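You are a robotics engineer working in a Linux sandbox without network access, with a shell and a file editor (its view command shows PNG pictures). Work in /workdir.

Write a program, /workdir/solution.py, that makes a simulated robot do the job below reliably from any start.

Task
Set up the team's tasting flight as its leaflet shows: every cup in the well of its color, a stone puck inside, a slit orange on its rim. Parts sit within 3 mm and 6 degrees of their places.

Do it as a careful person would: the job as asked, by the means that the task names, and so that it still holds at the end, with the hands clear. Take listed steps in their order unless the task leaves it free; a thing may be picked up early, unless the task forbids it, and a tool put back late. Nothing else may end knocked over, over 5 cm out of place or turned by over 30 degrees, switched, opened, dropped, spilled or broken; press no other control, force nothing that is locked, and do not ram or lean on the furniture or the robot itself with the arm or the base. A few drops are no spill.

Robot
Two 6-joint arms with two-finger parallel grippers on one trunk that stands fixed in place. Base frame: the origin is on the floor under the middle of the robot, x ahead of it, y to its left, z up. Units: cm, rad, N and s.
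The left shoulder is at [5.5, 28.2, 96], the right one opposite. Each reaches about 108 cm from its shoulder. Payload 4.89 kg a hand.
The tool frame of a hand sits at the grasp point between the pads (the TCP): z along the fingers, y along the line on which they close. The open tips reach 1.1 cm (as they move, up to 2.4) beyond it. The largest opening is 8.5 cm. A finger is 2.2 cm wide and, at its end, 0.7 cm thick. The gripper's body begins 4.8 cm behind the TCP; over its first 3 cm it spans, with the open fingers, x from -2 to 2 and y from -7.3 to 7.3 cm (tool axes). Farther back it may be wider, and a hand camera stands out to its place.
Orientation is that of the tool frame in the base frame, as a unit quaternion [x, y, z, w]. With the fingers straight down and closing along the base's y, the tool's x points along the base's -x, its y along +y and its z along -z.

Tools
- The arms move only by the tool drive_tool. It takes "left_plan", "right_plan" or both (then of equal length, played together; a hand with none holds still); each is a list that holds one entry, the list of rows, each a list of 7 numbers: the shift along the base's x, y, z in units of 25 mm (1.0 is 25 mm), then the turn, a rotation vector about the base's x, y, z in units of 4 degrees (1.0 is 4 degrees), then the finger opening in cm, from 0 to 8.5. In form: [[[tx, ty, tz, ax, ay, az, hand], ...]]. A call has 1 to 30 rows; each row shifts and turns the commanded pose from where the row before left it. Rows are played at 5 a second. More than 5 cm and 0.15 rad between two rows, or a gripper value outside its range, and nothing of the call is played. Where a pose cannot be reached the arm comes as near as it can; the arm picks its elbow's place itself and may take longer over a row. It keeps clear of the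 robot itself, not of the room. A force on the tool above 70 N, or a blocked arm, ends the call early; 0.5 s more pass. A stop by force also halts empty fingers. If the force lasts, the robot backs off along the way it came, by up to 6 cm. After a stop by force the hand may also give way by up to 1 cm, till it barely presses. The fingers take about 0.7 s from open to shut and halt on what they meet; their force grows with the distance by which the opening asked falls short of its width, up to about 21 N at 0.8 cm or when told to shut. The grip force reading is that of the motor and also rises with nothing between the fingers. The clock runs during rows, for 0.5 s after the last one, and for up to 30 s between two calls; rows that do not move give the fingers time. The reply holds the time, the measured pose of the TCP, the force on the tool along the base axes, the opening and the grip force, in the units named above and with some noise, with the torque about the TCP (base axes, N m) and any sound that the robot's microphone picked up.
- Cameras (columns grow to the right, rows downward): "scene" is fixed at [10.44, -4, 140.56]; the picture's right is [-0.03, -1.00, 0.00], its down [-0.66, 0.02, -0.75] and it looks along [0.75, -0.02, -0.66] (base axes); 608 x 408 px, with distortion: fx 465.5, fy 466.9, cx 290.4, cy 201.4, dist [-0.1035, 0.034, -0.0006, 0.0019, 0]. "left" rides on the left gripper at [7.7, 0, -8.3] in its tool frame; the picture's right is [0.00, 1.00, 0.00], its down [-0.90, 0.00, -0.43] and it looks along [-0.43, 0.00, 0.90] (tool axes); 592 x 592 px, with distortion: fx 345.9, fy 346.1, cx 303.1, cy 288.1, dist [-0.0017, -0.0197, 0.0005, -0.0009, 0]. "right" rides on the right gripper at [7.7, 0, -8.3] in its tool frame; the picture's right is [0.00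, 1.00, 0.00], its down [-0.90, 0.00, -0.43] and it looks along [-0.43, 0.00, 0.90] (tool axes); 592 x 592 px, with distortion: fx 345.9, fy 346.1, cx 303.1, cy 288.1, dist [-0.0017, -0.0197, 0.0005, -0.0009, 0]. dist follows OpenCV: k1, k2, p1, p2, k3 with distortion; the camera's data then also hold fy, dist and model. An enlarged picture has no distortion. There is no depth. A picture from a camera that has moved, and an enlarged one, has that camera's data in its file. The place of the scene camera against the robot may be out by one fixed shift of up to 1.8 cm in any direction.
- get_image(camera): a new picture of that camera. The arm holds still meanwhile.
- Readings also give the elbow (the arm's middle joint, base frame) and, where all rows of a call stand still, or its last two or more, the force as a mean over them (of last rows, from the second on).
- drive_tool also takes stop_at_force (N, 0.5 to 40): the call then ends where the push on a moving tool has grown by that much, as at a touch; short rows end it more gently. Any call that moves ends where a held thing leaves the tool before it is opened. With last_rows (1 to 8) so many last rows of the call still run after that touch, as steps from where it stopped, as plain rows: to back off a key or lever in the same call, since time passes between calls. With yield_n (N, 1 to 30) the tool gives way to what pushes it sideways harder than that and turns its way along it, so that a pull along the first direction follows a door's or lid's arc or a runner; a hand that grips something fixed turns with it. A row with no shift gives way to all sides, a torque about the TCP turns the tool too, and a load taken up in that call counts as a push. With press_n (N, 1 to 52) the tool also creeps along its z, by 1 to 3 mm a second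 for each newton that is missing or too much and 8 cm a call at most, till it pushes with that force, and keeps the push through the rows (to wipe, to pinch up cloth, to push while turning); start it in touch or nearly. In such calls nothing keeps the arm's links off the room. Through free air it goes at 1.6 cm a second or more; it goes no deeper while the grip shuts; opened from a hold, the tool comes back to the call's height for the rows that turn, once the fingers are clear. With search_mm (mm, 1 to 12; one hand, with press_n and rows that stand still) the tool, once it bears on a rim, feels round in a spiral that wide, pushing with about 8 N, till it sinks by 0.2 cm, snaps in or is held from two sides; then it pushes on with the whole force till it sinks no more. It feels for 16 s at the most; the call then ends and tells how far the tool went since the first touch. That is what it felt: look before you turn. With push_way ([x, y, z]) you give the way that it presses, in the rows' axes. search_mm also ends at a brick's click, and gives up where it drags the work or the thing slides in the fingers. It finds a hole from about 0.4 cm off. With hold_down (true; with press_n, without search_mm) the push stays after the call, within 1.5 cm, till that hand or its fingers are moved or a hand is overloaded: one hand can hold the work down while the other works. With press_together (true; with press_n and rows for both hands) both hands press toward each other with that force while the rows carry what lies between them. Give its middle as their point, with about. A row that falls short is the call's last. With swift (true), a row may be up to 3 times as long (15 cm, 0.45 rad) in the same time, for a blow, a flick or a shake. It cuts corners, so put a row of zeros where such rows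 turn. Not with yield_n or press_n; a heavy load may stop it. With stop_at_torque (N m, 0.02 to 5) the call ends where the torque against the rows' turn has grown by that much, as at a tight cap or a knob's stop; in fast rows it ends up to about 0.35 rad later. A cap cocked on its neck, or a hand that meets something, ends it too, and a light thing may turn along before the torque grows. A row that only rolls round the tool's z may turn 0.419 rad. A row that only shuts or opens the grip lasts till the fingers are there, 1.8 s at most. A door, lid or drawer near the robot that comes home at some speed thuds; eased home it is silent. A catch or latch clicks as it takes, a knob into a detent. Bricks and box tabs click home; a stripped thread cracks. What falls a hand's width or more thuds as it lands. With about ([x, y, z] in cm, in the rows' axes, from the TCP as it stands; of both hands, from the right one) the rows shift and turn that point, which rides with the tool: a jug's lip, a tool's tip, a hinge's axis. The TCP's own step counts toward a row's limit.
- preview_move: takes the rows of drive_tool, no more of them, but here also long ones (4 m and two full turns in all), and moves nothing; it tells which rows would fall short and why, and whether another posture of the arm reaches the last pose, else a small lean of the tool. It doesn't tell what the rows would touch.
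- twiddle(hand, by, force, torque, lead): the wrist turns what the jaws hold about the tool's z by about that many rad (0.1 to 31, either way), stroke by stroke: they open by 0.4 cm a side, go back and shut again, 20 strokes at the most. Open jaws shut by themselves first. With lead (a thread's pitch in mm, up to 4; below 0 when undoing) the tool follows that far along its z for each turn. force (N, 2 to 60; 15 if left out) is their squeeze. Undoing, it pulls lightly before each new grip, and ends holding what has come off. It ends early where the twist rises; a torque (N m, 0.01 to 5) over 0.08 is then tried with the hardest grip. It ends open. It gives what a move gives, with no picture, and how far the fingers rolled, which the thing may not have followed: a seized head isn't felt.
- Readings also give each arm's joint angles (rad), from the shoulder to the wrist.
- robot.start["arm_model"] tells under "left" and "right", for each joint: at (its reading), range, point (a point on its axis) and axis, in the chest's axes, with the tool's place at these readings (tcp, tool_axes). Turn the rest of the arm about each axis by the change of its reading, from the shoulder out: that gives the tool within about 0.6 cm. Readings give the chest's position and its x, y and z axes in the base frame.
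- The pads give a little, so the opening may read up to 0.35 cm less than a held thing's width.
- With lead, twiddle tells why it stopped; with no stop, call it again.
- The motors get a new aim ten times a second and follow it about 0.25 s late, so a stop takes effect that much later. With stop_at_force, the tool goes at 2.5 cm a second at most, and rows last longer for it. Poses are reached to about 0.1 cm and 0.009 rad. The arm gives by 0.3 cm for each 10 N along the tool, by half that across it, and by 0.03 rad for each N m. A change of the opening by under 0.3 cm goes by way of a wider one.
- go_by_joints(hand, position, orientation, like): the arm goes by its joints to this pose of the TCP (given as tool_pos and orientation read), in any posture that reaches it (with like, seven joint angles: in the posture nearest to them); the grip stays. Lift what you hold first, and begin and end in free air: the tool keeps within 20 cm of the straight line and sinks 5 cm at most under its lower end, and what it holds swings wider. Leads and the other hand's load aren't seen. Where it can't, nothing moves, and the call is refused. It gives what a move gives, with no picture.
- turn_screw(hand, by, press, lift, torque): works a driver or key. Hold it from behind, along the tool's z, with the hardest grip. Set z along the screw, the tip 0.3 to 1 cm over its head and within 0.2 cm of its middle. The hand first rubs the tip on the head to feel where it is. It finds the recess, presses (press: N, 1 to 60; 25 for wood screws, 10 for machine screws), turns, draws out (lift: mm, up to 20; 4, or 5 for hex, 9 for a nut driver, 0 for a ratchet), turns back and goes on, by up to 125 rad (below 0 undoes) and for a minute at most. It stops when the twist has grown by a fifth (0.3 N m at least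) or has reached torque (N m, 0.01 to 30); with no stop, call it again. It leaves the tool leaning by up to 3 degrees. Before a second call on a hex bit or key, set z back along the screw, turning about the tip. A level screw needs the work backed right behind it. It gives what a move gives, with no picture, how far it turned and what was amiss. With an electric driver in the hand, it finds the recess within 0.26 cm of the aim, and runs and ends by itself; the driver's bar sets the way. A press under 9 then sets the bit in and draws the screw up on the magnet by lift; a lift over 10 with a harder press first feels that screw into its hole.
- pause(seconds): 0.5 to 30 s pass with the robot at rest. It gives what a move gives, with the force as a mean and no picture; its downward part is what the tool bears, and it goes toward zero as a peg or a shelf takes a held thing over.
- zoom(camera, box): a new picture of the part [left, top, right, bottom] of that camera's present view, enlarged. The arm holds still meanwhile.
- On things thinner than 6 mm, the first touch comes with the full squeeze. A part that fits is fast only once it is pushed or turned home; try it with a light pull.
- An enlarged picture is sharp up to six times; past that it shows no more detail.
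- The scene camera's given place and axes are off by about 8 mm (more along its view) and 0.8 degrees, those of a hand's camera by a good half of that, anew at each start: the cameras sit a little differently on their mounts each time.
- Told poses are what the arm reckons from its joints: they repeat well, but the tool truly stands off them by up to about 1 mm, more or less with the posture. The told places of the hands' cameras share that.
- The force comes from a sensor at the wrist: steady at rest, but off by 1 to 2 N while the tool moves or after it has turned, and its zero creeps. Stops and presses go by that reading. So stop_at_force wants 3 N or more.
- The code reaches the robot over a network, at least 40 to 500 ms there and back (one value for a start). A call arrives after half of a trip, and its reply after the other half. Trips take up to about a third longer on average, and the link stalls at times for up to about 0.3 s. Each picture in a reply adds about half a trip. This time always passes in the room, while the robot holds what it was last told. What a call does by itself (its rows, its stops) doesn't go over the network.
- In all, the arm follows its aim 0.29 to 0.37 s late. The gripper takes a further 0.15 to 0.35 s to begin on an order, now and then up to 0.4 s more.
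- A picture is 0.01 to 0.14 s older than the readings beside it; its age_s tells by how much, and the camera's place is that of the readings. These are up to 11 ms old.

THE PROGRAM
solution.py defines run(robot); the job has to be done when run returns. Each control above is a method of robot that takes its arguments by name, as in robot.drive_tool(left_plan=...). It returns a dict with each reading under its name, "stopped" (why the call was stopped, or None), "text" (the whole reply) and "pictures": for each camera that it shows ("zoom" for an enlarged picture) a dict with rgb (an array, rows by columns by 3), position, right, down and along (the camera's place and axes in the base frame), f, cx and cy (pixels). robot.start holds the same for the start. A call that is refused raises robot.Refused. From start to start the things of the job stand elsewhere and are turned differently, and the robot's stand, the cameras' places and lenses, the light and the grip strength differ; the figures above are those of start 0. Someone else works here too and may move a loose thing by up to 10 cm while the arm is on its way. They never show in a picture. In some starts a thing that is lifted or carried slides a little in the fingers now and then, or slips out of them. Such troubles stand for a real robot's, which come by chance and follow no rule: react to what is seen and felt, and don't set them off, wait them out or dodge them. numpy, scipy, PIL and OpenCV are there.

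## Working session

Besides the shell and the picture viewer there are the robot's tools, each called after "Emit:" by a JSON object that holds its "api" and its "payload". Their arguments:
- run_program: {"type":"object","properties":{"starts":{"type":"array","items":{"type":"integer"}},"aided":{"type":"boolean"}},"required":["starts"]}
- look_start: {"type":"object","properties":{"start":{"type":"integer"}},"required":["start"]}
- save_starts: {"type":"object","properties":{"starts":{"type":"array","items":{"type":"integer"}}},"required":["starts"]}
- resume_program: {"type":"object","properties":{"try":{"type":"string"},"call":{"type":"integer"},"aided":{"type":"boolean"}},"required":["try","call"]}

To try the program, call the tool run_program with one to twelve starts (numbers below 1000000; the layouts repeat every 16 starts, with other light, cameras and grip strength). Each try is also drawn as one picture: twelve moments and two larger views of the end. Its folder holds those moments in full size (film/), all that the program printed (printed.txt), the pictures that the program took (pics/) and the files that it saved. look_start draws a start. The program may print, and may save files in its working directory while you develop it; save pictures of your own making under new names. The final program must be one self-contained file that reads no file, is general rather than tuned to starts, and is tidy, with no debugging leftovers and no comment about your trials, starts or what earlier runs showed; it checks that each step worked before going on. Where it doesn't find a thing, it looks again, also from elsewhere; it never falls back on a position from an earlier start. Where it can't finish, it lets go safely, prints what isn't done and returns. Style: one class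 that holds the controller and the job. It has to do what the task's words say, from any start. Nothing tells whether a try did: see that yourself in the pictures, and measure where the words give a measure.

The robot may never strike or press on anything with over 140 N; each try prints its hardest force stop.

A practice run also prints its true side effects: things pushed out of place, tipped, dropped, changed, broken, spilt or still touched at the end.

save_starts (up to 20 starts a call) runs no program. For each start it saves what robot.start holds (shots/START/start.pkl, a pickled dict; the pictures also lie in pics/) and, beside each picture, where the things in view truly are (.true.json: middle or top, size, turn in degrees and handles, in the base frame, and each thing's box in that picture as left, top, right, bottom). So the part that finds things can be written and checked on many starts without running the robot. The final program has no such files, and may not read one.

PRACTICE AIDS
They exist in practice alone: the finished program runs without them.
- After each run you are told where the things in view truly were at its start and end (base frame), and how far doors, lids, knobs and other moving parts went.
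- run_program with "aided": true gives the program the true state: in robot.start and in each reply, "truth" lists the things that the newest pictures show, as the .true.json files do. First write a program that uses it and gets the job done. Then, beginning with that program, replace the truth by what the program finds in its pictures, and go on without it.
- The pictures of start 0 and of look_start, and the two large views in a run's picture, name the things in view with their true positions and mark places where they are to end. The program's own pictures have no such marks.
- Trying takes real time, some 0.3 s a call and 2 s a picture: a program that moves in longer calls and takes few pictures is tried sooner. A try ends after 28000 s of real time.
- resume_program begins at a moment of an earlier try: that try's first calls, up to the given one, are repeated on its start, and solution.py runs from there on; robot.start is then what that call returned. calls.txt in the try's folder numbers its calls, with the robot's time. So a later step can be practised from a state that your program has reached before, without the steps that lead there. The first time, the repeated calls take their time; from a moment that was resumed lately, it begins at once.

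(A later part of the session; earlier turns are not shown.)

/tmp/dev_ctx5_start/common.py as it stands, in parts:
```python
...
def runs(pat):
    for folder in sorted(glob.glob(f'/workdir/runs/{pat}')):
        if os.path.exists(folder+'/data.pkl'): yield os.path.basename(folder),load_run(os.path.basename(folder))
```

Emit:
{"api": "run_program", "payload": {"starts": [100,101,102,103,104,105,106,107,108,109,110,111], "aided": true}}

```text
start 100: the program ran to its end; ended at 592 s after 299 calls; force stops 0; side effects: none; picture: runs/022_start100/film.png
truly, at the start (base frame, cm): red tasting cup middle [83.7, -4.3, 76.8], turned 13.0 degrees; chilling stone puck middle [48.5, 17.4, 74.8], turned -43.0 degrees; orange half-wheel middle [70.5, -32.2, 75.9], turned 52.0 degrees; yellow tasting cup middle [36.9, 0.5, 76.8], turned -56.0 degrees; chilling stone puck middle [61.6, 19.7, 74.8], turned -30.0 degrees; orange half-wheel middle [74.0, -34.9, 75.9], turned 52.0 degrees; green tasting cup middle [95.5, -16.4, 76.8], turned -106.0 degrees; chilling stone puck middle [62.9, -18.7, 74.8], turned 148.0 degrees; orange half-wheel middle [77.4, -37.7, 75.9], turned 52.0 degrees; pink tasting cup middle [50.9, -15.3, 76.8], turned -127.0 degrees; chilling stone puck middle [56.6, -20.5, 74.8], turned -61.0 degrees; orange half-wheel middle [80.9, -40.4, 75.9], turned 52.0 degrees; blue tasting cup middle [74.7, 7.8, 76.8], turned 17.0 degrees; chilling stone puck middle [67.1, -24.0, 74.8], turned 29.0 degrees; orange half-wheel middle [84.4, -43.1, 75.9], turned 52.0 degrees; hockey stick serving board middle [74.2, -13.2, 74.9], turned -45.0 degrees
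truly, at the end (base frame, cm): red tasting cup middle [58.8, -2.2, 77.7], turned 23.0 degrees; chilling stone puck middle [70.8, -14.0, 77.1], turned -65.0 degrees; orange half-wheel middle [73.1, -13.6, 80.3], turned 10.0 degrees; yellow tasting cup middle [64.7, -8.1, 77.7], turned -47.0 degrees; chilling stone puck middle [59.0, -2.1, 77.1], turned -50.0 degrees; orange half-wheel middle [61.3, -1.8, 80.3], turned 10.0 degrees; green tasting cup middle [70.7, -14.1, 77.7], turned -106.0 degrees; chilling stone puck middle [82.7, -26.0, 77.1], turned 129.0 degrees; orange half-wheel middle [85.1, -25.5, 80.3], turned 10.0 degrees; pink tasting cup middle [76.6, -20.0, 77.7], turned -137.0 degrees; chilling stone puck middle [65.0, -8.2, 77.1], turned -54.0 degrees; orange half-wheel middle [79.1, -19.6, 80.3], turned 10.0 degrees; blue tasting cup middle [82.6, -26.0, 77.7], turned -3.0 degrees; chilling stone puck middle [76.8, -20.0, 77.1], turned 27.0 degrees; orange half-wheel middle [67.1, -7.7, 80.3], turned 9.0 degrees
The tasting flight is set up.
calls 299 time 591.4

start 101: the program ran to its end; ended at 605 s after 321 calls; force stops 0; side effects: none; picture: runs/022_start101/film.png
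truly, at the start (base frame, cm): red tasting cup middle [80.6, 2.0, 76.8], turned -26.0 degrees; chilling stone puck middle [45.5, 5.6, 74.8], turned -66.0 degrees; orange half-wheel middle [77.6, -30.7, 75.9], turned 50.0 degrees; yellow tasting cup middle [48.5, 0.0, 76.8], turned -46.0 degrees; chilling stone puck middle [49.3, -9.4, 74.8], turned -131.0 degrees; orange half-wheel middle [81.0, -33.5, 75.9], turned 50.0 degrees; green tasting cup middle [91.7, -6.4, 76.8], turned -130.0 degrees; chilling stone puck middle [60.1, -22.4, 74.8], turned 57.0 degrees; orange half-wheel middle [84.4, -36.4, 75.9], turned 50.0 degrees; pink tasting cup middle [66.3, 21.5, 76.8], turned 128.0 degrees; chilling stone puck middle [72.6, -21.6, 74.8], turned 101.0 degrees; orange half-wheel middle [87.7, -39.2, 75.9], turned 50.0 degrees; blue tasting cup middle [58.6, -11.7, 76.8], turned -165.0 degrees; chilling stone puck middle [68.5, -17.2, 74.8], turned -84.0 degrees; orange half-wheel middle [91.1, -42.0, 75.9], turned 50.0 degrees; hockey stick serving board middle [77.7, -9.7, 74.9], turned -45.0 degrees
truly, at the end (base frame, cm): red tasting cup middle [62.4, 1.2, 77.7], turned -39.0 degrees; chilling stone puck middle [80.3, -16.5, 77.1], turned -84.0 degrees; orange half-wheel middle [64.8, 1.6, 80.3], turned 10.0 degrees; yellow tasting cup middle [68.3, -4.7, 77.7], turned -38.0 degrees; chilling stone puck middle [86.1, -22.4, 77.1], turned -139.0 degrees; orange half-wheel middle [76.8, -10.2, 80.3], turned 10.0 degrees; green tasting cup middle [74.3, -10.7, 77.7], turned -130.0 degrees; chilling stone puck middle [62.4, 1.2, 77.1], turned 80.0 degrees; orange half-wheel middle [82.6, -16.1, 80.3], turned 10.0 degrees; pink tasting cup middle [80.2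, -16.6, 77.7], turned 98.0 degrees; chilling stone puck middle [74.4, -10.6, 77.1], turned 113.0 degrees; orange half-wheel middle [70.7, -4.2, 80.3], turned 10.0 degrees; blue tasting cup middle [86.1, -22.5, 77.7], turned -176.0 degrees; chilling stone puck middle [68.4, -4.6, 77.1], turned -68.0 degrees; orange half-wheel middle [88.6, -22.0, 80.3], turned 10.0 degrees
The tasting flight is set up.
calls 321 time 605.2

start 102: the program ran to its end; ended at 602 s after 301 calls; force stops 0; side effects: none; picture: runs/022_start102/film.png
truly, at the start (base frame, cm): red tasting cup middle [85.0, -6.5, 76.8], turned -23.0 degrees; chilling stone puck middle [53.8, -13.5, 74.8], turned -162.0 degrees; orange half-wheel middle [75.1, -33.3, 75.9], turned 45.0 degrees; yellow tasting cup middle [39.6, 8.8, 76.8], turned 6.0 degrees; chilling stone puck middle [47.0, -3.0, 74.8], turned 178.0 degrees; orange half-wheel middle [78.2, -36.5, 75.9], turned 45.0 degrees; green tasting cup middle [92.7, -12.9, 76.8], turned -32.0 degrees; chilling stone puck middle [71.4, 9.6, 74.8], turned 60.0 degrees; orange half-wheel middle [81.3, -39.6, 75.9], turned 45.0 degrees; pink tasting cup middle [80.1, 3.3, 76.8], turned -78.0 degrees; chilling stone puck middle [72.0, -40.5, 74.8], turned 177.0 degrees; orange half-wheel middle [84.4, -42.7, 75.9], turned 45.0 degrees; blue tasting cup middle [66.9, -27.1, 76.8], turned -47.0 degrees; chilling stone puck middle [51.9, -7.6, 74.8], turned -130.0 degrees; orange half-wheel middle [87.5, -45.9, 75.9], turned 45.0 degrees; garnish rest middle [81.3, -39.6, 74.6], turned -45.0 degrees
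truly, at the end (base frame, cm): red tasting cup middle [58.8, -2.2, 77.7], turned -12.0 degrees; chilling stone puck middle [58.8, -2.2, 77.1], turned -152.0 degrees; orange half-wheel middle [73.2, -13.8, 80.3], turned 10.0 degrees; yellow tasting cup middle [64.8, -8.1, 77.7], turned 6.0 degrees; chilling stone puck middle [65.0, -8.2, 77.1], turned 165.0 degrees; orange half-wheel middle [85.1, -25.6, 80.3], turned 10.0 degrees; green tasting cup middle [70.8, -14.2, 77.7], turned -33.0 degrees; chilling stone puck middle [76.8, -20.1, 77.1], turned 50.0 degrees; orange half-wheel middle [61.3, -1.8, 80.3], turned 10.0 degrees; pink tasting cup middle [76.7, -20.2, 77.7], turned -88.0 degrees; chilling stone puck middle [82.7, -26.0, 77.1], turned -174.0 degrees; orange half-wheel middle [79.2, -19.7, 80.3], turned 10.0 degrees; blue tasting cup middle [82.6, -26.0, 77.7], turned -48.0 degrees; chilling stone puck middle [70.8, -14.2, 77.1], turned -130.0 degrees; orange half-wheel middle [67.3, -7.7, 80.3], turned 10.0 degrees
The tasting flight is set up.
calls 301 time 601.8

start 103: the program ran to its end; ended at 781 s after 347 calls; force stops 0; side effects: none; picture: runs/022_start103/film.png
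truly, at the start (base frame, cm): red tasting cup middle [90.5, -2.5, 76.8], turned 128.0 degrees; chilling stone puck middle [52.9, 20.6, 74.8], turned 19.0 degrees; orange half-wheel middle [80.2, -31.5, 75.9], turned 44.0 degrees; yellow tasting cup middle [50.7, -0.6, 76.8], turned -22.0 degrees; chilling stone puck middle [50.1, 15.6, 74.8], turned -146.0 degrees; orange half-wheel middle [83.3, -34.6, 75.9], turned 44.0 degrees; green tasting cup middle [97.2, -5.9, 76.8], turned 48.0 degrees; chilling stone puck middle [64.9, -14.0, 74.8], turned -76.0 degrees; orange half-wheel middle [86.3, -37.8, 75.9], turned 44.0 degrees; pink tasting cup middle [76.0, 9.4, 76.8], turned -59.0 degrees; chilling stone puck middle [45.5, 5.9, 74.8], turned -6.0 degrees; orange half-wheel middle [89.4, -41.0, 75.9], turned 44.0 degrees; blue tasting cup middle [84.5, 5.0, 76.8], turned 19.0 degrees; chilling stone puck middle [69.5, -19.0, 74.8], turned -171.0 degrees; orange half-wheel middle [92.4, -44.1, 75.9], turned 44.0 degrees; hockey stick serving board middle [77.7, -9.7, 74.9], turned -45.0 degrees
truly, at the end (base frame, cm): red tasting cup middle [62.4, 1.3, 77.7], turned 139.0 degrees; chilling stone puck middle [68.4, -4.8, 77.1], turned 2.0 degrees; orange half-wheel middle [70.8, -4.4, 80.3], turned 10.0 degrees; yellow tasting cup middle [68.3, -4.7, 77.7], turned -22.0 degrees; chilling stone puck middle [74.4, -10.6, 77.1], turned -174.0 degrees; orange half-wheel middle [64.8, 1.8, 80.3], turned 10.0 degrees; green tasting cup middle [74.3, -10.6, 77.7], turned 48.0 degrees; chilling stone puck middle [86.3, -22.5, 77.1], turned -79.0 degrees; orange half-wheel middle [82.6, -16.1, 80.3], turned 10.0 degrees; pink tasting cup middle [80.2, -16.5,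 77.7], turned -80.0 degrees; chilling stone puck middle [62.4, 1.2, 77.1], turned -17.0 degrees; orange half-wheel middle [76.8, -10.2, 80.3], turned 10.0 degrees; blue tasting cup middle [86.2, -22.5, 77.7], turned -1.0 degrees; chilling stone puck middle [80.3, -16.5, 77.1], turned -171.0 degrees; orange half-wheel middle [88.6, -22.1, 80.3], turned 10.0 degrees
the hand met something over the cup; looking again
The tasting flight is set up.
calls 347 time 780.9

start 104: the program ran to its end; ended at 593 s after 294 calls; force stops 0; side effects: none; picture: runs/022_start104/film.png
truly, at the start (base frame, cm): red tasting cup middle [88.6, -6.0, 76.8], turned -17.0 degrees; chilling stone puck middle [45.9, -6.3, 74.8], turned -24.0 degrees; orange half-wheel middle [77.6, -29.7, 75.9], turned 44.0 degrees; yellow tasting cup middle [67.4, -17.9, 76.8], turned -24.0 degrees; chilling stone puck middle [74.4, 27.5, 74.8], turned -174.0 degrees; orange half-wheel middle [80.7, -32.8, 75.9], turned 44.0 degrees; green tasting cup middle [104.0, -18.4, 76.8], turned 136.0 degrees; chilling stone puck middle [45.2, 7.3, 74.8], turned -116.0 degrees; orange half-wheel middle [83.8, -36.0, 75.9], turned 44.0 degrees; pink tasting cup middle [75.6, 7.7, 76.8], turned -44.0 degrees; chilling stone puck middle [56.5, -11.9, 74.8], turned 115.0 degrees; orange half-wheel middle [86.8, -39.2, 75.9], turned 44.0 degrees; blue tasting cup middle [84.5, 1.5, 76.8], turned -53.0 degrees; chilling stone puck middle [62.8, -23.4, 74.8], turned 123.0 degrees; orange half-wheel middle [89.9, -42.3, 75.9], turned 44.0 degrees; garnish rest middle [83.8, -36.0, 74.6], turned -46.0 degrees
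truly, at the end (base frame, cm): red tasting cup middle [62.4, 1.3, 77.7], turned -6.0 degrees; chilling stone puck middle [62.5, 1.2, 77.1], turned -31.0 degrees; orange half-wheel middle [76.8, -10.1, 80.3], turned 10.0 degrees; yellow tasting cup middle [68.4, -4.8, 77.7], turned -14.0 degrees; chilling stone puck middle [74.3, -10.6, 77.1], turned 169.0 degrees; orange half-wheel middle [82.7, -16.1, 80.3], turned 10.0 degrees; green tasting cup middle [74.3, -10.6, 77.7], turned 146.0 degrees; chilling stone puck middle [68.4, -4.8, 77.1], turned -133.0 degrees; orange half-wheel middle [70.8, -4.3, 80.3], turned 10.0 degrees; pink tasting cup middle [80.3, -16.6, 77.7], turned -55.0 degrees; chilling stone puck middle [80.3, -16.6, 77.1], turned 109.0 degrees; orange half-wheel middle [64.9, 1.7, 80.3], turned 10.0 degrees; blue tasting cup middle [86.1, -22.6, 77.7], turned -73.0 degrees; chilling stone puck middle [86.2, -22.5, 77.1], turned 124.0 degrees; orange half-wheel middle [88.6, -22.1, 80.3], turned 10.0 degrees
The tasting flight is set up.
calls 294 time 592.6

start 105: the program ran to its end; ended at 655 s after 316 calls; force stops 0; side effects: none; picture: runs/022_start105/film.png
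truly, at the start (base frame, cm): red tasting cup middle [86.9, -10.1, 76.8], turned -52.0 degrees; chilling stone puck middle [73.1, 10.3, 74.8], turned 153.0 degrees; orange half-wheel middle [71.0, -32.2, 75.9], turned 47.0 degrees; yellow tasting cup middle [68.8, 18.7, 76.8], turned 60.0 degrees; chilling stone puck middle [66.0, -28.3, 74.8], turned -136.0 degrees; orange half-wheel middle [74.2, -35.2, 75.9], turned 47.0 degrees; green tasting cup middle [96.6, -17.3, 76.8], turned -64.0 degrees; chilling stone puck middle [40.6, -2.6, 74.8], turned 37.0 degrees; orange half-wheel middle [77.4, -38.2, 75.9], turned 47.0 degrees; pink tasting cup middle [71.4, 2.1, 76.8], turned -45.0 degrees; chilling stone puck middle [52.0, -8.3, 74.8], turned -34.0 degrees; orange half-wheel middle [80.7, -41.2, 75.9], turned 47.0 degrees; blue tasting cup middle [80.7, -1.8, 76.8], turned -60.0 degrees; chilling stone puck middle [56.0, -12.4, 74.8], turned -30.0 degrees; orange half-wheel middle [83.9, -44.2, 75.9], turned 47.0 degrees; hockey stick serving board middle [74.2, -13.2, 74.9], turned -45.0 degrees
truly, at the end (base frame, cm): red tasting cup middle [58.9, -2.2, 77.7], turned -32.0 degrees; chilling stone puck middle [64.8, -8.1, 77.1], turned 144.0 degrees; orange half-wheel middle [85.1, -25.5, 80.3], turned 10.0 degrees; yellow tasting cup middle [64.7, -8.2, 77.7], turned 40.0 degrees; chilling stone puck middle [82.7, -26.0, 77.1], turned -122.0 degrees; orange half-wheel middle [67.2, -7.7, 80.3], turned 10.0 degrees; green tasting cup middle [70.8, -14.1, 77.7], turned -65.0 degrees; chilling stone puck middle [58.9, -2.3, 77.1], turned 53.0 degrees; orange half-wheel middle [79.1, -19.7, 80.3], turned 10.0 degrees; pink tasting cup middle [76.6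, -20.1, 77.7], turned -68.0 degrees; chilling stone puck middle [70.9, -14.2, 77.1], turned -50.0 degrees; orange half-wheel middle [73.3, -13.7, 80.3], turned 10.0 degrees; blue tasting cup middle [82.6, -26.0, 77.7], turned -71.0 degrees; chilling stone puck middle [76.6, -20.1, 77.1], turned -49.0 degrees; orange half-wheel middle [61.4, -1.8, 80.3], turned 10.0 degrees
the cup is not where it should be; looking again
The tasting flight is set up.
calls 316 time 654.7

start 106: the program ran to its end; ended at 891 s after 420 calls; force stops 0; side effects: none; picture: runs/022_start106/film.png
truly, at the start (base frame, cm): red tasting cup middle [93.6, -4.1, 76.8], turned -63.0 degrees; chilling stone puck middle [94.8, 25.2, 74.8], turned -66.0 degrees; orange half-wheel middle [67.1, -7.8, 75.9], turned 6.0 degrees; yellow tasting cup middle [66.0, 17.5, 76.8], turned 148.0 degrees; chilling stone puck middle [66.0, 36.3, 74.8], turned -98.0 degrees; orange half-wheel middle [67.6, -12.2, 75.9], turned 6.0 degrees; green tasting cup middle [92.8, -18.6, 76.8], turned -69.0 degrees; chilling stone puck middle [63.7, -0.6, 74.8], turned 144.0 degrees; orange half-wheel middle [68.0, -16.6, 75.9], turned 6.0 degrees; pink tasting cup middle [94.2, 11.0, 76.8], turned -85.0 degrees; chilling stone puck middle [66.7, 8.2, 74.8], turned 34.0 degrees; orange half-wheel middle [68.4, -20.9, 75.9], turned 6.0 degrees; blue tasting cup middle [70.7, 0.2, 76.8], turned 110.0 degrees; chilling stone puck middle [63.8, 24.4, 74.8], turned -4.0 degrees; orange half-wheel middle [68.9, -25.3, 75.9], turned 6.0 degrees; garnish rest middle [68.0, -16.6, 74.6], turned -84.0 degrees
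truly, at the end (base frame, cm): red tasting cup middle [80.0, 16.7, 77.7], turned -53.0 degrees; chilling stone puck middle [80.1, 0.1, 77.1], turned -77.0 degrees; orange half-wheel middle [82.0, 6.9, 80.3], turned -35.0 degrees; yellow tasting cup middle [80.0, 8.4, 77.7], turned 138.0 degrees; chilling stone puck middle [80.1, 16.7, 77.1], turned -114.0 degrees; orange half-wheel middle [81.9, 15.3, 80.3], turned -36.0 degrees; green tasting cup middle [80.1, 0.1, 77.7], turned -49.0 degrees; chilling stone puck middle [80.1, -16.7, 77.1], turned 126.0 degrees; orange half-wheel middle [82.1, -18.2, 80.3], turned -34.0 degrees; pink tasting cup middle [80.1, -8.4, 77.7], turned -105.0 degrees; chilling stone puck middle [80.2, -8.5, 77.1], turned 18.0 degrees; orange half-wheel middle [82.1, -9.9, 80.3], turned -35.0 degrees; blue tasting cup middle [80.0, -16.7, 77.7], turned 101.0 degrees; chilling stone puck middle [80.1, 8.4, 77.1], turned -19.0 degrees; orange half-wheel middle [82.0, -1.3, 80.3], turned 146.0 degrees
the right hand did not arrive (stopped in row 2 (right hand): the held thing left the tool; the commanded pose is now the measured one); looking again
the right hand did not arrive (stopped in row 8 (right hand): the held thing left the tool; the commanded pose is now the measured one); looking again
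the left hand did not arrive (stopped in row 1 (left hand): the held thing left the tool; the commanded pose is now the measured one); looking again
The tasting flight is set up.
calls 420 time 890.8

start 107: the program ran to its end; ended at 734 s after 338 calls; force stops 0; side effects: none; picture: runs/022_start107/film.png
truly, at the start (base frame, cm): red tasting cup middle [91.5, -7.6, 76.8], turned 156.0 degrees; chilling stone puck middle [46.3, 12.7, 74.8], turned -173.0 degrees; orange half-wheel middle [73.4, -31.3, 75.9], turned 32.0 degrees; yellow tasting cup middle [68.8, 13.4, 76.8], turned -48.0 degrees; chilling stone puck middle [45.0, -4.0, 74.8], turned 46.0 degrees; orange half-wheel middle [75.8, -35.0, 75.9], turned 32.0 degrees; green tasting cup middle [100.8, -19.8, 76.8], turned 177.0 degrees; chilling stone puck middle [56.7, -21.3, 74.8], turned -98.0 degrees; orange half-wheel middle [78.2, -38.7, 75.9], turned 32.0 degrees; pink tasting cup middle [72.5, 6.4, 76.8], turned 150.0 degrees; chilling stone puck middle [51.9, -6.6, 74.8], turned 157.0 degrees; orange half-wheel middle [80.5, -42.4, 75.9], turned 32.0 degrees; blue tasting cup middle [81.8, -1.0, 76.8], turned -109.0 degrees; chilling stone puck middle [69.2, -25.9, 74.8], turned -34.0 degrees; orange half-wheel middle [82.9, -46.2, 75.9], turned 32.0 degrees; garnish rest middle [78.2, -38.7, 74.6], turned -58.0 degrees
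truly, at the end (base frame, cm): red tasting cup middle [58.9, -2.3, 77.7], turned 166.0 degrees; chilling stone puck middle [64.9, -8.2, 77.1], turned 180.0 degrees; orange half-wheel middle [79.1, -19.6, 80.3], turned 10.0 degrees; yellow tasting cup middle [64.8, -8.3, 77.7], turned -57.0 degrees; chilling stone puck middle [82.7, -26.0, 77.1], turned 9.0 degrees; orange half-wheel middle [85.1, -25.6, 80.3], turned 10.0 degrees; green tasting cup middle [70.7, -14.1, 77.7], turned -173.0 degrees; chilling stone puck middle [76.6, -20.1, 77.1], turned -86.0 degrees; orange half-wheel middle [73.2, -13.6, 80.3], turned 10.0 degrees; pink tasting cup middle [76.7, -20.1, 77.7], turned 129.0 degrees; chilling stone puck middle [58.9, -2.3, 77.1], turned 161.0 degrees; orange half-wheel middle [67.2, -7.8, 80.3], turned 10.0 degrees; blue tasting cup middle [82.7, -26.1, 77.7], turned -129.0 degrees; chilling stone puck middle [70.9, -14.1, 77.1], turned -21.0 degrees; orange half-wheel middle [61.3, -1.9, 80.3], turned 10.0 degrees
the puck did not come up; looking again
The tasting flight is set up.
calls 338 time 733.8

start 108: the program ran to its end; ended at 1603 s after 818 calls; force stops 0; side effects: none; picture: runs/022_start108/film.png
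truly, at the start (base frame, cm): red tasting cup middle [93.4, -0.5, 76.8], turned -74.0 degrees; chilling stone puck middle [45.4, 8.6, 74.8], turned 3.0 degrees; orange half-wheel middle [80.7, -25.5, 75.9], turned 49.0 degrees; yellow tasting cup middle [72.0, 23.5, 76.8], turned 158.0 degrees; chilling stone puck middle [55.1, -3.3, 74.8], turned 9.0 degrees; orange half-wheel middle [84.0, -28.4, 75.9], turned 49.0 degrees; green tasting cup middle [97.0, -8.4, 76.8], turned -42.0 degrees; chilling stone puck middle [62.2, -2.8, 74.8], turned 56.0 degrees; orange half-wheel middle [87.3, -31.3, 75.9], turned 49.0 degrees; pink tasting cup middle [77.1, 16.6, 76.8], turned -168.0 degrees; chilling stone puck middle [53.6, 4.0, 74.8], turned 28.0 degrees; orange half-wheel middle [90.6, -34.2, 75.9], turned 49.0 degrees; blue tasting cup middle [84.5, 5.4, 76.8], turned -51.0 degrees; chilling stone puck middle [73.6, -23.0, 74.8], turned -20.0 degrees; orange half-wheel middle [93.9, -37.1, 75.9], turned 49.0 degrees; garnish rest middle [87.3, -31.3, 74.6], turned -41.0 degrees
truly, at the end (base frame, cm): red tasting cup middle [65.9, 4.9, 77.7], turned -64.0 degrees; chilling stone puck middle [83.9, -12.9, 77.1], turned -20.0 degrees; orange half-wheel middle [68.3, 5.4, 80.3], turned 10.0 degrees; yellow tasting cup middle [71.8, -1.1, 77.7], turned 138.0 degrees; chilling stone puck middle [66.0, 4.9, 77.1], turned 10.0 degrees; orange half-wheel middle [80.2, -6.7, 80.3], turned 10.0 degrees; green tasting cup middle [77.8, -7.1, 77.7], turned -31.0 degrees; chilling stone puck middle [77.8, -7.1, 77.1], turned 48.0 degrees; orange half-wheel middle [74.2, -0.5, 80.3], turned 10.0 degrees; pink tasting cup middle [83.7, -13.0, 77.7], turned -173.0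 degrees; chilling stone puck middle [71.8, -1.0, 77.1], turned 15.0 degrees; orange half-wheel middle [91.8, -29.6, 76.3], turned 39.0 degrees; blue tasting cup middle [89.6, -19.0, 77.7], turned -71.0 degrees; chilling stone puck middle [89.7, -18.9, 77.1], turned -28.0 degrees; orange half-wheel middle [86.2, -12.4, 80.3], turned 10.0 degrees
the right hand did not arrive (stopped in row 8 (right hand): the held thing left the tool; the commanded pose is now the measured one); looking again
the hand met something over the orange; looking again
the hand met something over the orange; looking again
the hand met something over the orange; looking again
the hand met something over the orange; looking again
the hand met something over the orange; looking again
the hand met something over the orange; looking again
the hand met something over the orange; looking again
the orange is not between the fingers; looking again
the orange is not between the fingers; looking again
the orange is not between the fingers; looking again
the orange is not between the fingers; looking again
no orange is found within reach; looking again
no orange is found within reach; looking again
Not done: the orange of the blue well is not in its place; the finished flight was not checked
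calls 818 time 1602.8

start 109: the program ran to its end; ended at 650 s after 290 calls; force stops 0; side effects: none; picture: runs/022_start109/film.png
truly, at the start (base frame, cm): red tasting cup middle [64.6, -15.9, 76.8], turned -9.0 degrees; chilling stone puck middle [50.9, -2.7, 74.8], turned -4.0 degrees; orange half-wheel middle [78.0, -30.9, 75.9], turned 44.0 degrees; yellow tasting cup middle [69.4, 16.2, 76.8], turned 28.0 degrees; chilling stone puck middle [71.3, -20.8, 74.8], turned -120.0 degrees; orange half-wheel middle [81.0, -34.0, 75.9], turned 44.0 degrees; green tasting cup middle [93.4, -6.0, 76.8], turned 5.0 degrees; chilling stone puck middle [58.1, -7.8, 74.8], turned 9.0 degrees; orange half-wheel middle [84.1, -37.2, 75.9], turned 44.0 degrees; pink tasting cup middle [76.4, 6.9, 76.8], turned -21.0 degrees; chilling stone puck middle [44.8, 13.2, 74.8], turned -115.0 degrees; orange half-wheel middle [87.2, -40.3, 75.9], turned 44.0 degrees; blue tasting cup middle [84.9, 3.2, 76.8], turned -51.0 degrees; chilling stone puck middle [54.7, -13.1, 74.8], turned 43.0 degrees; orange half-wheel middle [90.3, -43.5, 75.9], turned 44.0 degrees; hockey stick serving board middle [77.7, -9.7, 74.9], turned -45.0 degrees
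truly, at the end (base frame, cm): red tasting cup middle [62.4, 1.3, 77.7], turned 1.0 degrees; chilling stone puck middle [80.4, -16.4, 77.1], turned -22.0 degrees; orange half-wheel middle [64.9, 1.8, 80.3], turned 10.0 degrees; yellow tasting cup middle [68.4, -4.7, 77.7], turned 8.0 degrees; chilling stone puck middle [74.4, -10.6, 77.1], turned -103.0 degrees; orange half-wheel middle [82.6, -16.1, 80.3], turned 11.0 degrees; green tasting cup middle [74.3, -10.6, 77.7], turned 5.0 degrees; chilling stone puck middle [68.5, -4.7, 77.1], turned 8.0 degrees; orange half-wheel middle [76.7, -10.2, 80.3], turned 10.0 degrees; pink tasting cup middle [80.3, -16.5, 77.7], turned -31.0 degrees; chilling stone puck middle [86.0, -22.4, 77.1], turned -152.0 degrees; orange half-wheel middle [70.8, -4.2, 80.3], turned 10.0 degrees; blue tasting cup middle [86.1, -22.5, 77.7], turned -70.0 degrees; chilling stone puck middle [62.5, 1.4, 77.1], turned 54.0 degrees; orange half-wheel middle [88.5, -22.0, 80.3], turned 10.0 degrees
The tasting flight is set up.
calls 290 time 650.3

start 110: the program ran to its end; ended at 584 s after 283 calls; force stops 0; side effects: none; picture: runs/022_start110/film.png
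truly, at the start (base frame, cm): red tasting cup middle [92.0, -3.2, 76.8], turned -45.0 degrees; chilling stone puck middle [48.4, 2.9, 74.8], turned 135.0 degrees; orange half-wheel middle [80.0, -24.5, 75.9], turned 45.0 degrees; yellow tasting cup middle [76.4, 19.5, 76.8], turned 133.0 degrees; chilling stone puck middle [48.0, 15.5, 74.8], turned 160.0 degrees; orange half-wheel middle [83.1, -27.6, 75.9], turned 45.0 degrees; green tasting cup middle [100.5, -11.9, 76.8], turned -60.0 degrees; chilling stone puck middle [66.3, -14.2, 74.8], turned -37.0 degrees; orange half-wheel middle [86.2, -30.8, 75.9], turned 45.0 degrees; pink tasting cup middle [79.5, 10.8, 76.8], turned -57.0 degrees; chilling stone puck middle [40.9, 9.4, 74.8], turned 71.0 degrees; orange half-wheel middle [89.3, -33.9, 75.9], turned 45.0 degrees; blue tasting cup middle [88.9, 5.5, 76.8], turned -29.0 degrees; chilling stone puck middle [62.4, -3.2, 74.8], turned -172.0 degrees; orange half-wheel middle [92.3, -37.0, 75.9], turned 45.0 degrees; hockey stick serving board middle [81.2, -6.2, 74.9], turned -45.0 degrees
truly, at the end (base frame, cm): red tasting cup middle [66.0, 4.7, 77.7], turned -35.0 degrees; chilling stone puck middle [66.1, 4.7, 77.1], turned 154.0 degrees; orange half-wheel middle [74.2, -0.8, 80.3], turned 10.0 degrees; yellow tasting cup middle [71.8, -1.2, 77.7], turned 112.0 degrees; chilling stone puck middle [83.8, -13.1, 77.1], turned 140.0 degrees; orange half-wheel middle [68.4, 5.2, 80.3], turned 10.0 degrees; green tasting cup middle [77.8, -7.1, 77.7], turned -50.0 degrees; chilling stone puck middle [71.9, -1.2, 77.1], turned -28.0 degrees; orange half-wheel middle [80.3, -6.6, 80.3], turned 10.0 degrees; pink tasting cup middle [83.7, -13.1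, 77.7], turned -98.0 degrees; chilling stone puck middle [89.8, -18.9, 77.1], turned 31.0 degrees; orange half-wheel middle [86.1, -12.6, 80.3], turned 10.0 degrees; blue tasting cup middle [89.7, -19.0, 77.7], turned -38.0 degrees; chilling stone puck middle [78.0, -7.1, 77.1], turned 179.0 degrees; orange half-wheel middle [92.2, -18.6, 80.3], turned 10.0 degrees
The tasting flight is set up.
calls 283 time 583.9

start 111: the program ran to its end; ended at 635 s after 295 calls; force stops 0; side effects: none; picture: runs/022_start111/film.png
truly, at the start (base frame, cm): red tasting cup middle [75.6, 60.9, 76.8], turned -17.0 degrees; chilling stone puck middle [55.5, 31.8, 74.8], turned 29.0 degrees; orange half-wheel middle [79.9, 33.9, 75.9], turned 81.0 degrees; yellow tasting cup middle [28.8, 31.8, 76.8], turned -30.0 degrees; chilling stone puck middle [42.5, 36.2, 74.8], turned -123.0 degrees; orange half-wheel middle [84.3, 33.2, 75.9], turned 81.0 degrees; green tasting cup middle [87.8, 61.3, 76.8], turned 9.0 degrees; chilling stone puck middle [69.4, 30.4, 74.8], turned 29.0 degrees; orange half-wheel middle [88.6, 32.5, 75.9], turned 81.0 degrees; pink tasting cup middle [51.5, 60.5, 76.8], turned 8.0 degrees; chilling stone puck middle [43.1, 30.3, 74.8], turned -58.0 degrees; orange half-wheel middle [93.0, 31.8, 75.9], turned 81.0 degrees; blue tasting cup middle [65.3, 61.8, 76.8], turned 46.0 degrees; chilling stone puck middle [63.5, 34.4, 74.8], turned 15.0 degrees; orange half-wheel middle [97.3, 31.1, 75.9], turned 81.0 degrees; tasting flight leaflet middle [63.1, 78.7, 87.3], turned -3.0 degrees
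truly, at the end (base frame, cm): red tasting cup middle [48.3, 45.0, 77.7], turned -17.0 degrees; chilling stone puck middle [73.4, 45.0, 77.1], turned 49.0 degrees; orange half-wheel middle [83.3, 47.1, 80.3], turned 55.0 degrees; yellow tasting cup middle [56.5, 45.0, 77.7], turned -21.0 degrees; chilling stone puck middle [81.8, 45.0, 77.1], turned -113.0 degrees; orange half-wheel middle [49.7, 47.0, 80.3], turned 55.0 degrees; green tasting cup middle [65.1, 45.0, 77.7], turned -1.0 degrees; chilling stone puck middle [56.6, 45.1, 77.1], turned 62.0 degrees; orange half-wheel middle [66.5, 47.0, 80.3], turned 55.0 degrees; pink tasting cup middle [73.4, 45.0, 77.7], turned -12.0 degrees; chilling stone puck middle [48.4, 45.0, 77.1], turned -34.0 degrees; orange half-wheel middle [58.0, 47.0, 80.3], turned 55.0 degrees; blue tasting cup middle [81.8, 45.0, 77.7], turned 26.0 degrees; chilling stone puck middle [65.2, 45.1, 77.1], turned 29.0 degrees; orange half-wheel middle [74.9, 47.0, 80.3], turned 55.0 degrees; hockey stick serving board middle [66.8, 48.1, 74.9], turned 0.0 degrees
The tasting flight is set up.
calls 295 time 635.2
```

```bash
cd /workdir
for s in 103 106 107; do echo == $s; grep -B7 "TROUBLE" runs/022_start$s/trace.txt | cut -c1-190; done; echo == 108; grep -B5 -m1 TROUBLE runs/022_start108/trace.txt | cut -c1-200; grep "puck lies\|inspect" runs/022_start100/trace.txt | cut -c1-150
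```

```text
== 103
  fit 52 racked [ 80.27 -31.47  74.5   43.96   0.  ] d[ 0.09 -0.07  0.    0.    0.  ] 0.58/1.00
  slots 0.47 0.64 0.49 0.52 0.58
survey done call 54 board [ 74.29 -10.61 -45.16] c c c c c p p p p p o o o o
take cup call 54 t118 left lean 20 cost 0.8 [ 90.55  -2.49  74.   340.     0.  ] -> [ 62.45   1.3   74.9  340.     0.  ]
  fit 57 cup [ 90.6   -2.52  74.   340.     0.  ] d[ 0.06 -0.01  0.    0.    0.  ] 0.93/1.00
  call 59 STOP the force on the tool changed by as much as was asked; the c [ 90.74  -2.46  80.82 -19.84  19.96] F[0.  0.3 0.8] gap 8.52
  call 60 STOP the force on the tool changed by as much as was asked; the c [ 90.69  -2.45  80.8  -19.84  19.96] F[-0.8 -0.6  0.7] gap 8.52
  TROUBLE the hand met something over the cup
== 106
  fingers 6.9: gap 6.88 grip 0.1 F[-0.4  0.4 -0.2]
  fit 116 cup [ 80.01   8.53  74.9  320.     0.  ] d[-0.02  0.03  0.    0.    0.  ] 0.95/1.00
take puck call 116 t253 right lean -0 cost 0.0 [66.78  8.25 74.   30.    0.  ] -> [ 79.93 -16.88  80.25  10.     0.  ]
  fit 119 puck [66.65  8.07 74.   30.    0.  ] d[-0.21 -0.09  0.    0.    0.  ] 0.93/1.00
  fit 122 puck [66.67  8.   74.   30.    0.  ] d[-0.02 -0.07  0.    0.    0.  ] 0.84/1.00
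  fingers 1.8: gap 3.0 grip 40.7 F[ 0.  -0.2  1.2]
  call 125 STOP the held thing left the tool; the commanded pose is now the  [66.96  7.75 84.42 29.55 -0.11] F[-0.1  0.   0.7] gap 1.8
  TROUBLE the right hand did not arrive (stopped in row 2 (right hand): the held thing left the tool; the commanded pose is now the measured one)
--
  slots 0.86 0.83 0.77 0.88 0.77
survey done call 155 board [ 79.95  -0.02 -89.89] c0 c1 c2 c3 c4 p p p p p o o o o o
take puck call 155 t332 right lean -0 cost 0.0 [66.78  8.   74.   30.    0.  ] -> [ 79.84 -16.82  80.25  10.     0.  ]
  fit 157 puck [66.73  7.89 74.   30.    0.  ] d[-0.1  -0.07  0.    0.    0.  ] 0.96/1.00
  fit 160 puck [66.72  7.84 74.   30.    0.  ] d[-0.03 -0.04  0.    0.    0.  ] 0.79/1.00
  fingers 1.8: gap 2.95 grip 40.0 F[0.1 0.1 0.3]
  call 163 STOP the held thing left the tool; the commanded pose is now the  [79.58 -8.92 84.47 15.98  0.03] F[ 0.3 -1.6 -1. ] gap 1.85
  TROUBLE the right hand did not arrive (stopped in row 8 (right hand): the held thing left the tool; the commanded pose is now the measured one)
--
  fit 264 puck [ 79.87 -16.82  76.3    0.     0.  ] d[-0.02  0.07  0.    0.    0.  ] 0.81/1.00
  puck lies flat [ 0.02 -0.07  0.  ]
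take puck call 264 t549 left lean -8 cost 0.5 [ 94.73  25.22  74.   110.     0.  ] -> [80.08  0.12 80.25 90.    0.  ]
  fit 267 puck [ 94.88  25.34  74.   110.     0.  ] d[ 0.06 -0.18  0.    0.    0.  ] 1.00/1.00
  fit 270 puck [ 94.92  25.4   74.   110.     0.  ] d[ 0.05 -0.05  0.    0.    0.  ] 0.83/1.00
  fingers 1.8: gap 3.0 grip 40.4 F[ 0.5 -0.1  0.5]
  call 273 STOP the held thing left the tool; the commanded pose is now the  [ 94.85  25.69  84.29 110.3   -7.83] F[ 0.4  0.3 -2. ] gap 1.8
  TROUBLE the left hand did not arrive (stopped in row 1 (left hand): the held thing left the tool; the commanded pose is now the measured one)
== 107
  fit 134 puck [ 82.64 -26.06  76.3  310.     0.  ] d[-0.02 -0.02  0.    0.    0.  ] 1.00/1.00
  puck lies flat [0.03 0.   0.  ]
take puck call 134 t308 right lean -0 cost 0.0 [ 56.66 -21.2   74.    10.     0.  ] -> [ 76.67 -20.11  80.25  10.     0.  ]
  fit 136 puck [ 56.72 -21.24  74.    10.     0.  ] d[ 0.05 -0.05  0.    0.    0.  ] 0.97/1.00
  fit 139 puck [ 56.82 -21.26  74.    10.     0.  ] d[ 0.1  -0.03  0.    0.    0.  ] 0.97/1.00
  fingers 1.8: gap 3.0 grip 33.7 F[-0.4  0.   0.6]
  call 141 STOP the held thing left the tool; the commanded pose is now the  [ 56.66 -21.23  84.4    9.87  -0.01] F[-0.3  0.2 -0.2] gap 1.81
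  TROUBLE the puck did not come up
== 108
take orange call 239 t484 right lean 6 cost 0.6 [ 90.59 -34.1   74.5   48.63   0.  ] -> [ 86.24 -12.47  79.     9.88   0.  ]
  fit 241 racked [ 90.62 -34.08  74.5   48.52   0.  ] d[ 0.04 -0.01  0.   -0.11  0.  ] 0.88/1.00
  fit 244 racked [ 90.41 -34.26  74.5   48.52   0.  ] d[-0.27  0.03  0.    0.    0.  ] 0.79/1.00
  fingers 0.0: gap 0.56 grip 37.0 F[0.3 0.  0.2]
  call 247 STOP the held thing left the tool; the commanded pose is now the  [ 91.77 -16.28  86.92  18.31   5.9 ] F[ 0.6  0.6 -1.4] gap 0.0
  TROUBLE the right hand did not arrive (stopped in row 8 (right hand): the held thing left the tool; the commanded pose is now the measured one)
  puck lies flat [-0.03 -0.07  0.  ]
  puck lies flat [0.02 0.18 0.  ]
  puck lies flat [-0.08  0.03  0.  ]
  puck lies flat [-0.06 -0.05  0.  ]
  puck lies flat [ 0.05 -0.79  0.  ]
  puck lies flat [-0.04  0.06  0.  ]
  puck lies flat [0.1  0.05 0.  ]
  puck lies flat [0.02 0.03 0.  ]
  inspect 0 [0.07 0.   0.   0.   0.  ] [ 0.02 -0.02  0.   -0.38  0.  ] 0.81
  puck lies flat [0.11 0.1  1.4  0.   0.  ]
  inspect 1 [0.06 0.01 0.   0.   0.  ] [-0.1  -0.05  0.   -0.49  0.  ] 0.76
  puck lies flat [ 0.16 -0.03  1.4   0.    0.  ]
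  inspect 2 [ 0.06 -0.01  0.    0.    0.  ] [-0.    0.04  0.   -0.33  0.  ] 0.83
  puck lies flat [0.11 0.07 1.4  0.   0.  ]
  inspect 3 [0.05 0.02 0.   0.   0.  ] [-0.03  0.02  0.   -0.16  0.  ] 0.84
  puck lies flat [ 0.11 -0.03  1.4   0.    0.  ]
  inspect 4 [ 0.11 -0.06  0.    0.    0.  ] [-0.    0.02  0.    0.05  0.  ] 0.84
  puck lies flat [-0.01 -0.03  1.4   0.    0.  ]
```

View /workdir/runs/022_start108/film.png

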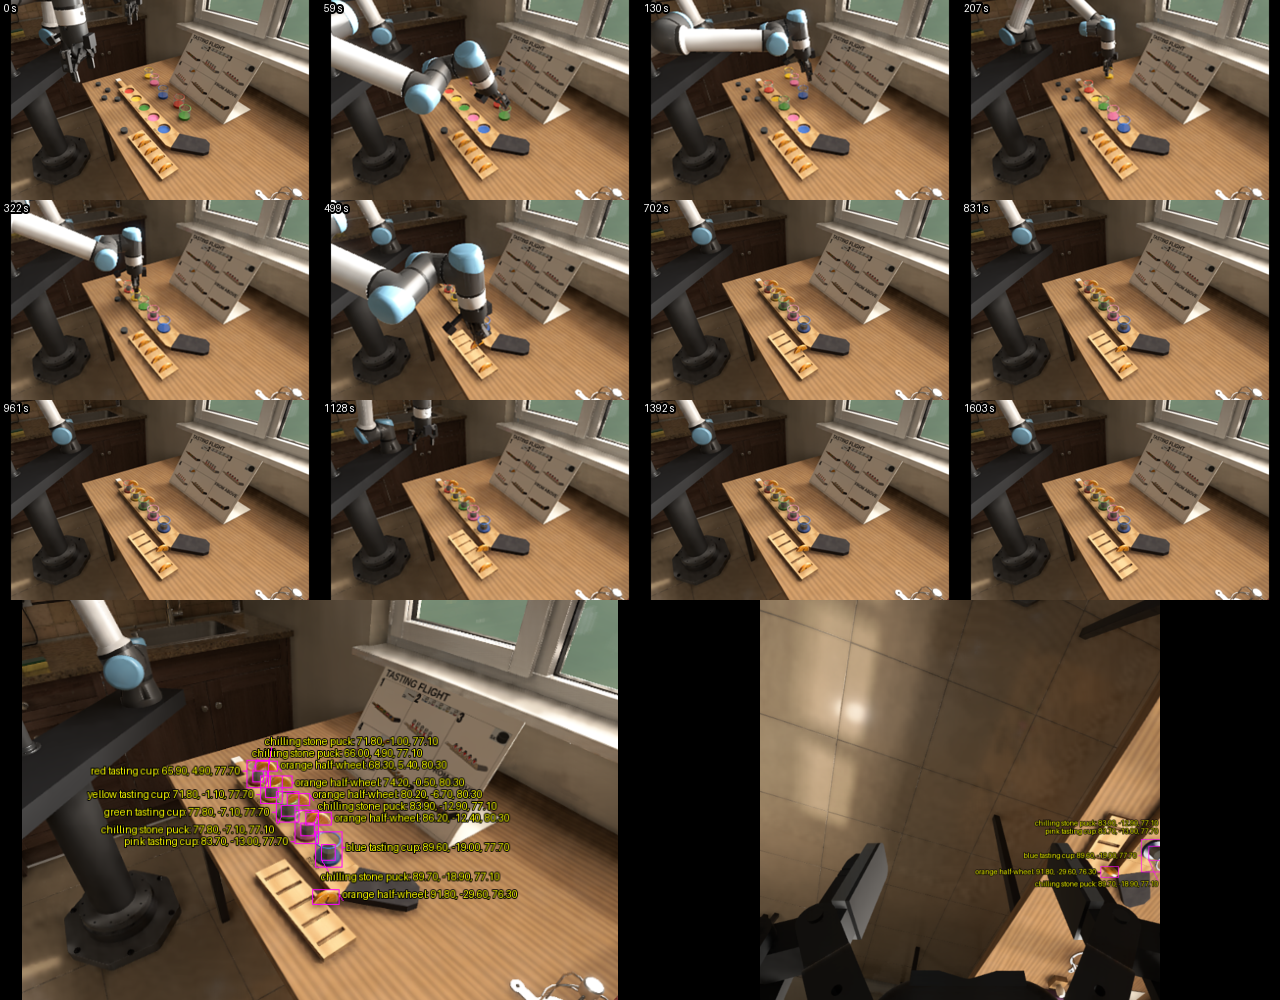

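```bash
cd /workdir; cat dev/t38.py; python3 dev/t38.py '022*' 2>&1 | tail -30; grep -n "tilt" -o runs/022_start108/trace.txt | head -1; python3 - <<'E'
import sys; sys.path.insert(0,'/workdir/dev')
from common import *
for name,D in list(runs('021*'))+list(runs('022_start108')):
    T={}
    for c in sorted(D['truth'])[-14:]:
        for t in D['truth'][c]:
            if t['tilt']>3: T[t['name'],tuple(t['centre'])]=t
    print(name,[(t['name'][:6],t['centre'],t['yaw'],t['tilt'],t['foot_top_z']) for t in T.values() if 'leaflet' not in t['name']])
E
```

```text
from common import *
import re
# slides: truth of the held part against the plan
for name,D in runs(sys.argv[1]):
    f=D['f']; txt=open(D['folder']+'/trace.txt').read()
    takes=[(int(m.group(2)),m.group(1),m.group(3),float(m.group(4))) for m in re.finditer(r'take (\w+) call (\d+) t\d+ (\w+) lean (\S+)',txt)]
    out=[]
    for k,(c0,kind,hand,lean) in enumerate(takes):
        c1=takes[k+1][0] if k+1<len(takes) else 9999
        ref=None; last=0
        for c in sorted(D['views']):
            if not c0<c<=c1 or D['views'][c]['camera']!=hand: continue
            f.state.update(D['views'][c]['state']); p=f.pose(hand); gap=f.state[hand+'_finger_gap']
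            near=[t for t in D['truth'].get(c,[]) if kind in t['name'] and np.linalg.norm(np.array(t['centre'])-p[:3])<6]
            if not near: continue
            t=min(near,key=lambda t:np.linalg.norm(np.array(t['centre'])-p[:3]))
            rel=(np.array(t['centre'])-p[:3])@turn(2,p[3])
            if abs(gap-KINDS[kind].wide)<.2 and np.linalg.norm(rel)<3.2: ref=rel
            elif ref is not None and abs(gap-width_of(kind))<.3:
                d=rel-ref
                if np.abs(d).max()>last+.17 or t['tilt']>2: out.append(f"{kind}@{c} {d} tilt {t['tilt']}"); last=np.abs(d).max()
    print(name,out)
022_start100 []
022_start101 ['cup@109 [ 0.03  0.11 -2.98] tilt 1']
022_start102 ['cup@89 [ 0.05  0.17 -0.05] tilt 0']
022_start103 []
022_start104 []
022_start105 ['puck@164 [-0.03 -0.11 -0.19] tilt 0']
022_start106 ['orange@373 [ 0.04 -0.18 -0.01] tilt 1']
022_start107 ['cup@39 [ 0.04 -0.17 -0.04] tilt 0', 'cup@61 [ 0.07  0.07 -0.31] tilt 1', 'puck@121 [-0.04  0.09 -0.3 ] tilt 0']
022_start108 ['cup@86 [ 0.01  0.09 -2.33] tilt 0']
022_start109 []
022_start110 []
022_start111 ['cup@69 [-0.04 -0.19 -0.12] tilt 0', 'puck@166 [0.05 0.2  0.11] tilt 0', 'orange@252 [-0.19  0.01 -0.07] tilt 1', 'orange@266 [-0.2   0.16 -0.05] tilt 1']
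021_start61 []
021_start64 []
021_start66 []
021_start68 []
021_start69 []
021_start70 []
021_start74 []
021_start75 []
021_start79 []
022_start108 [('orange', [91.8, -29.6, 76.3], 39.0, 23, [74.0, 78.6])]
```

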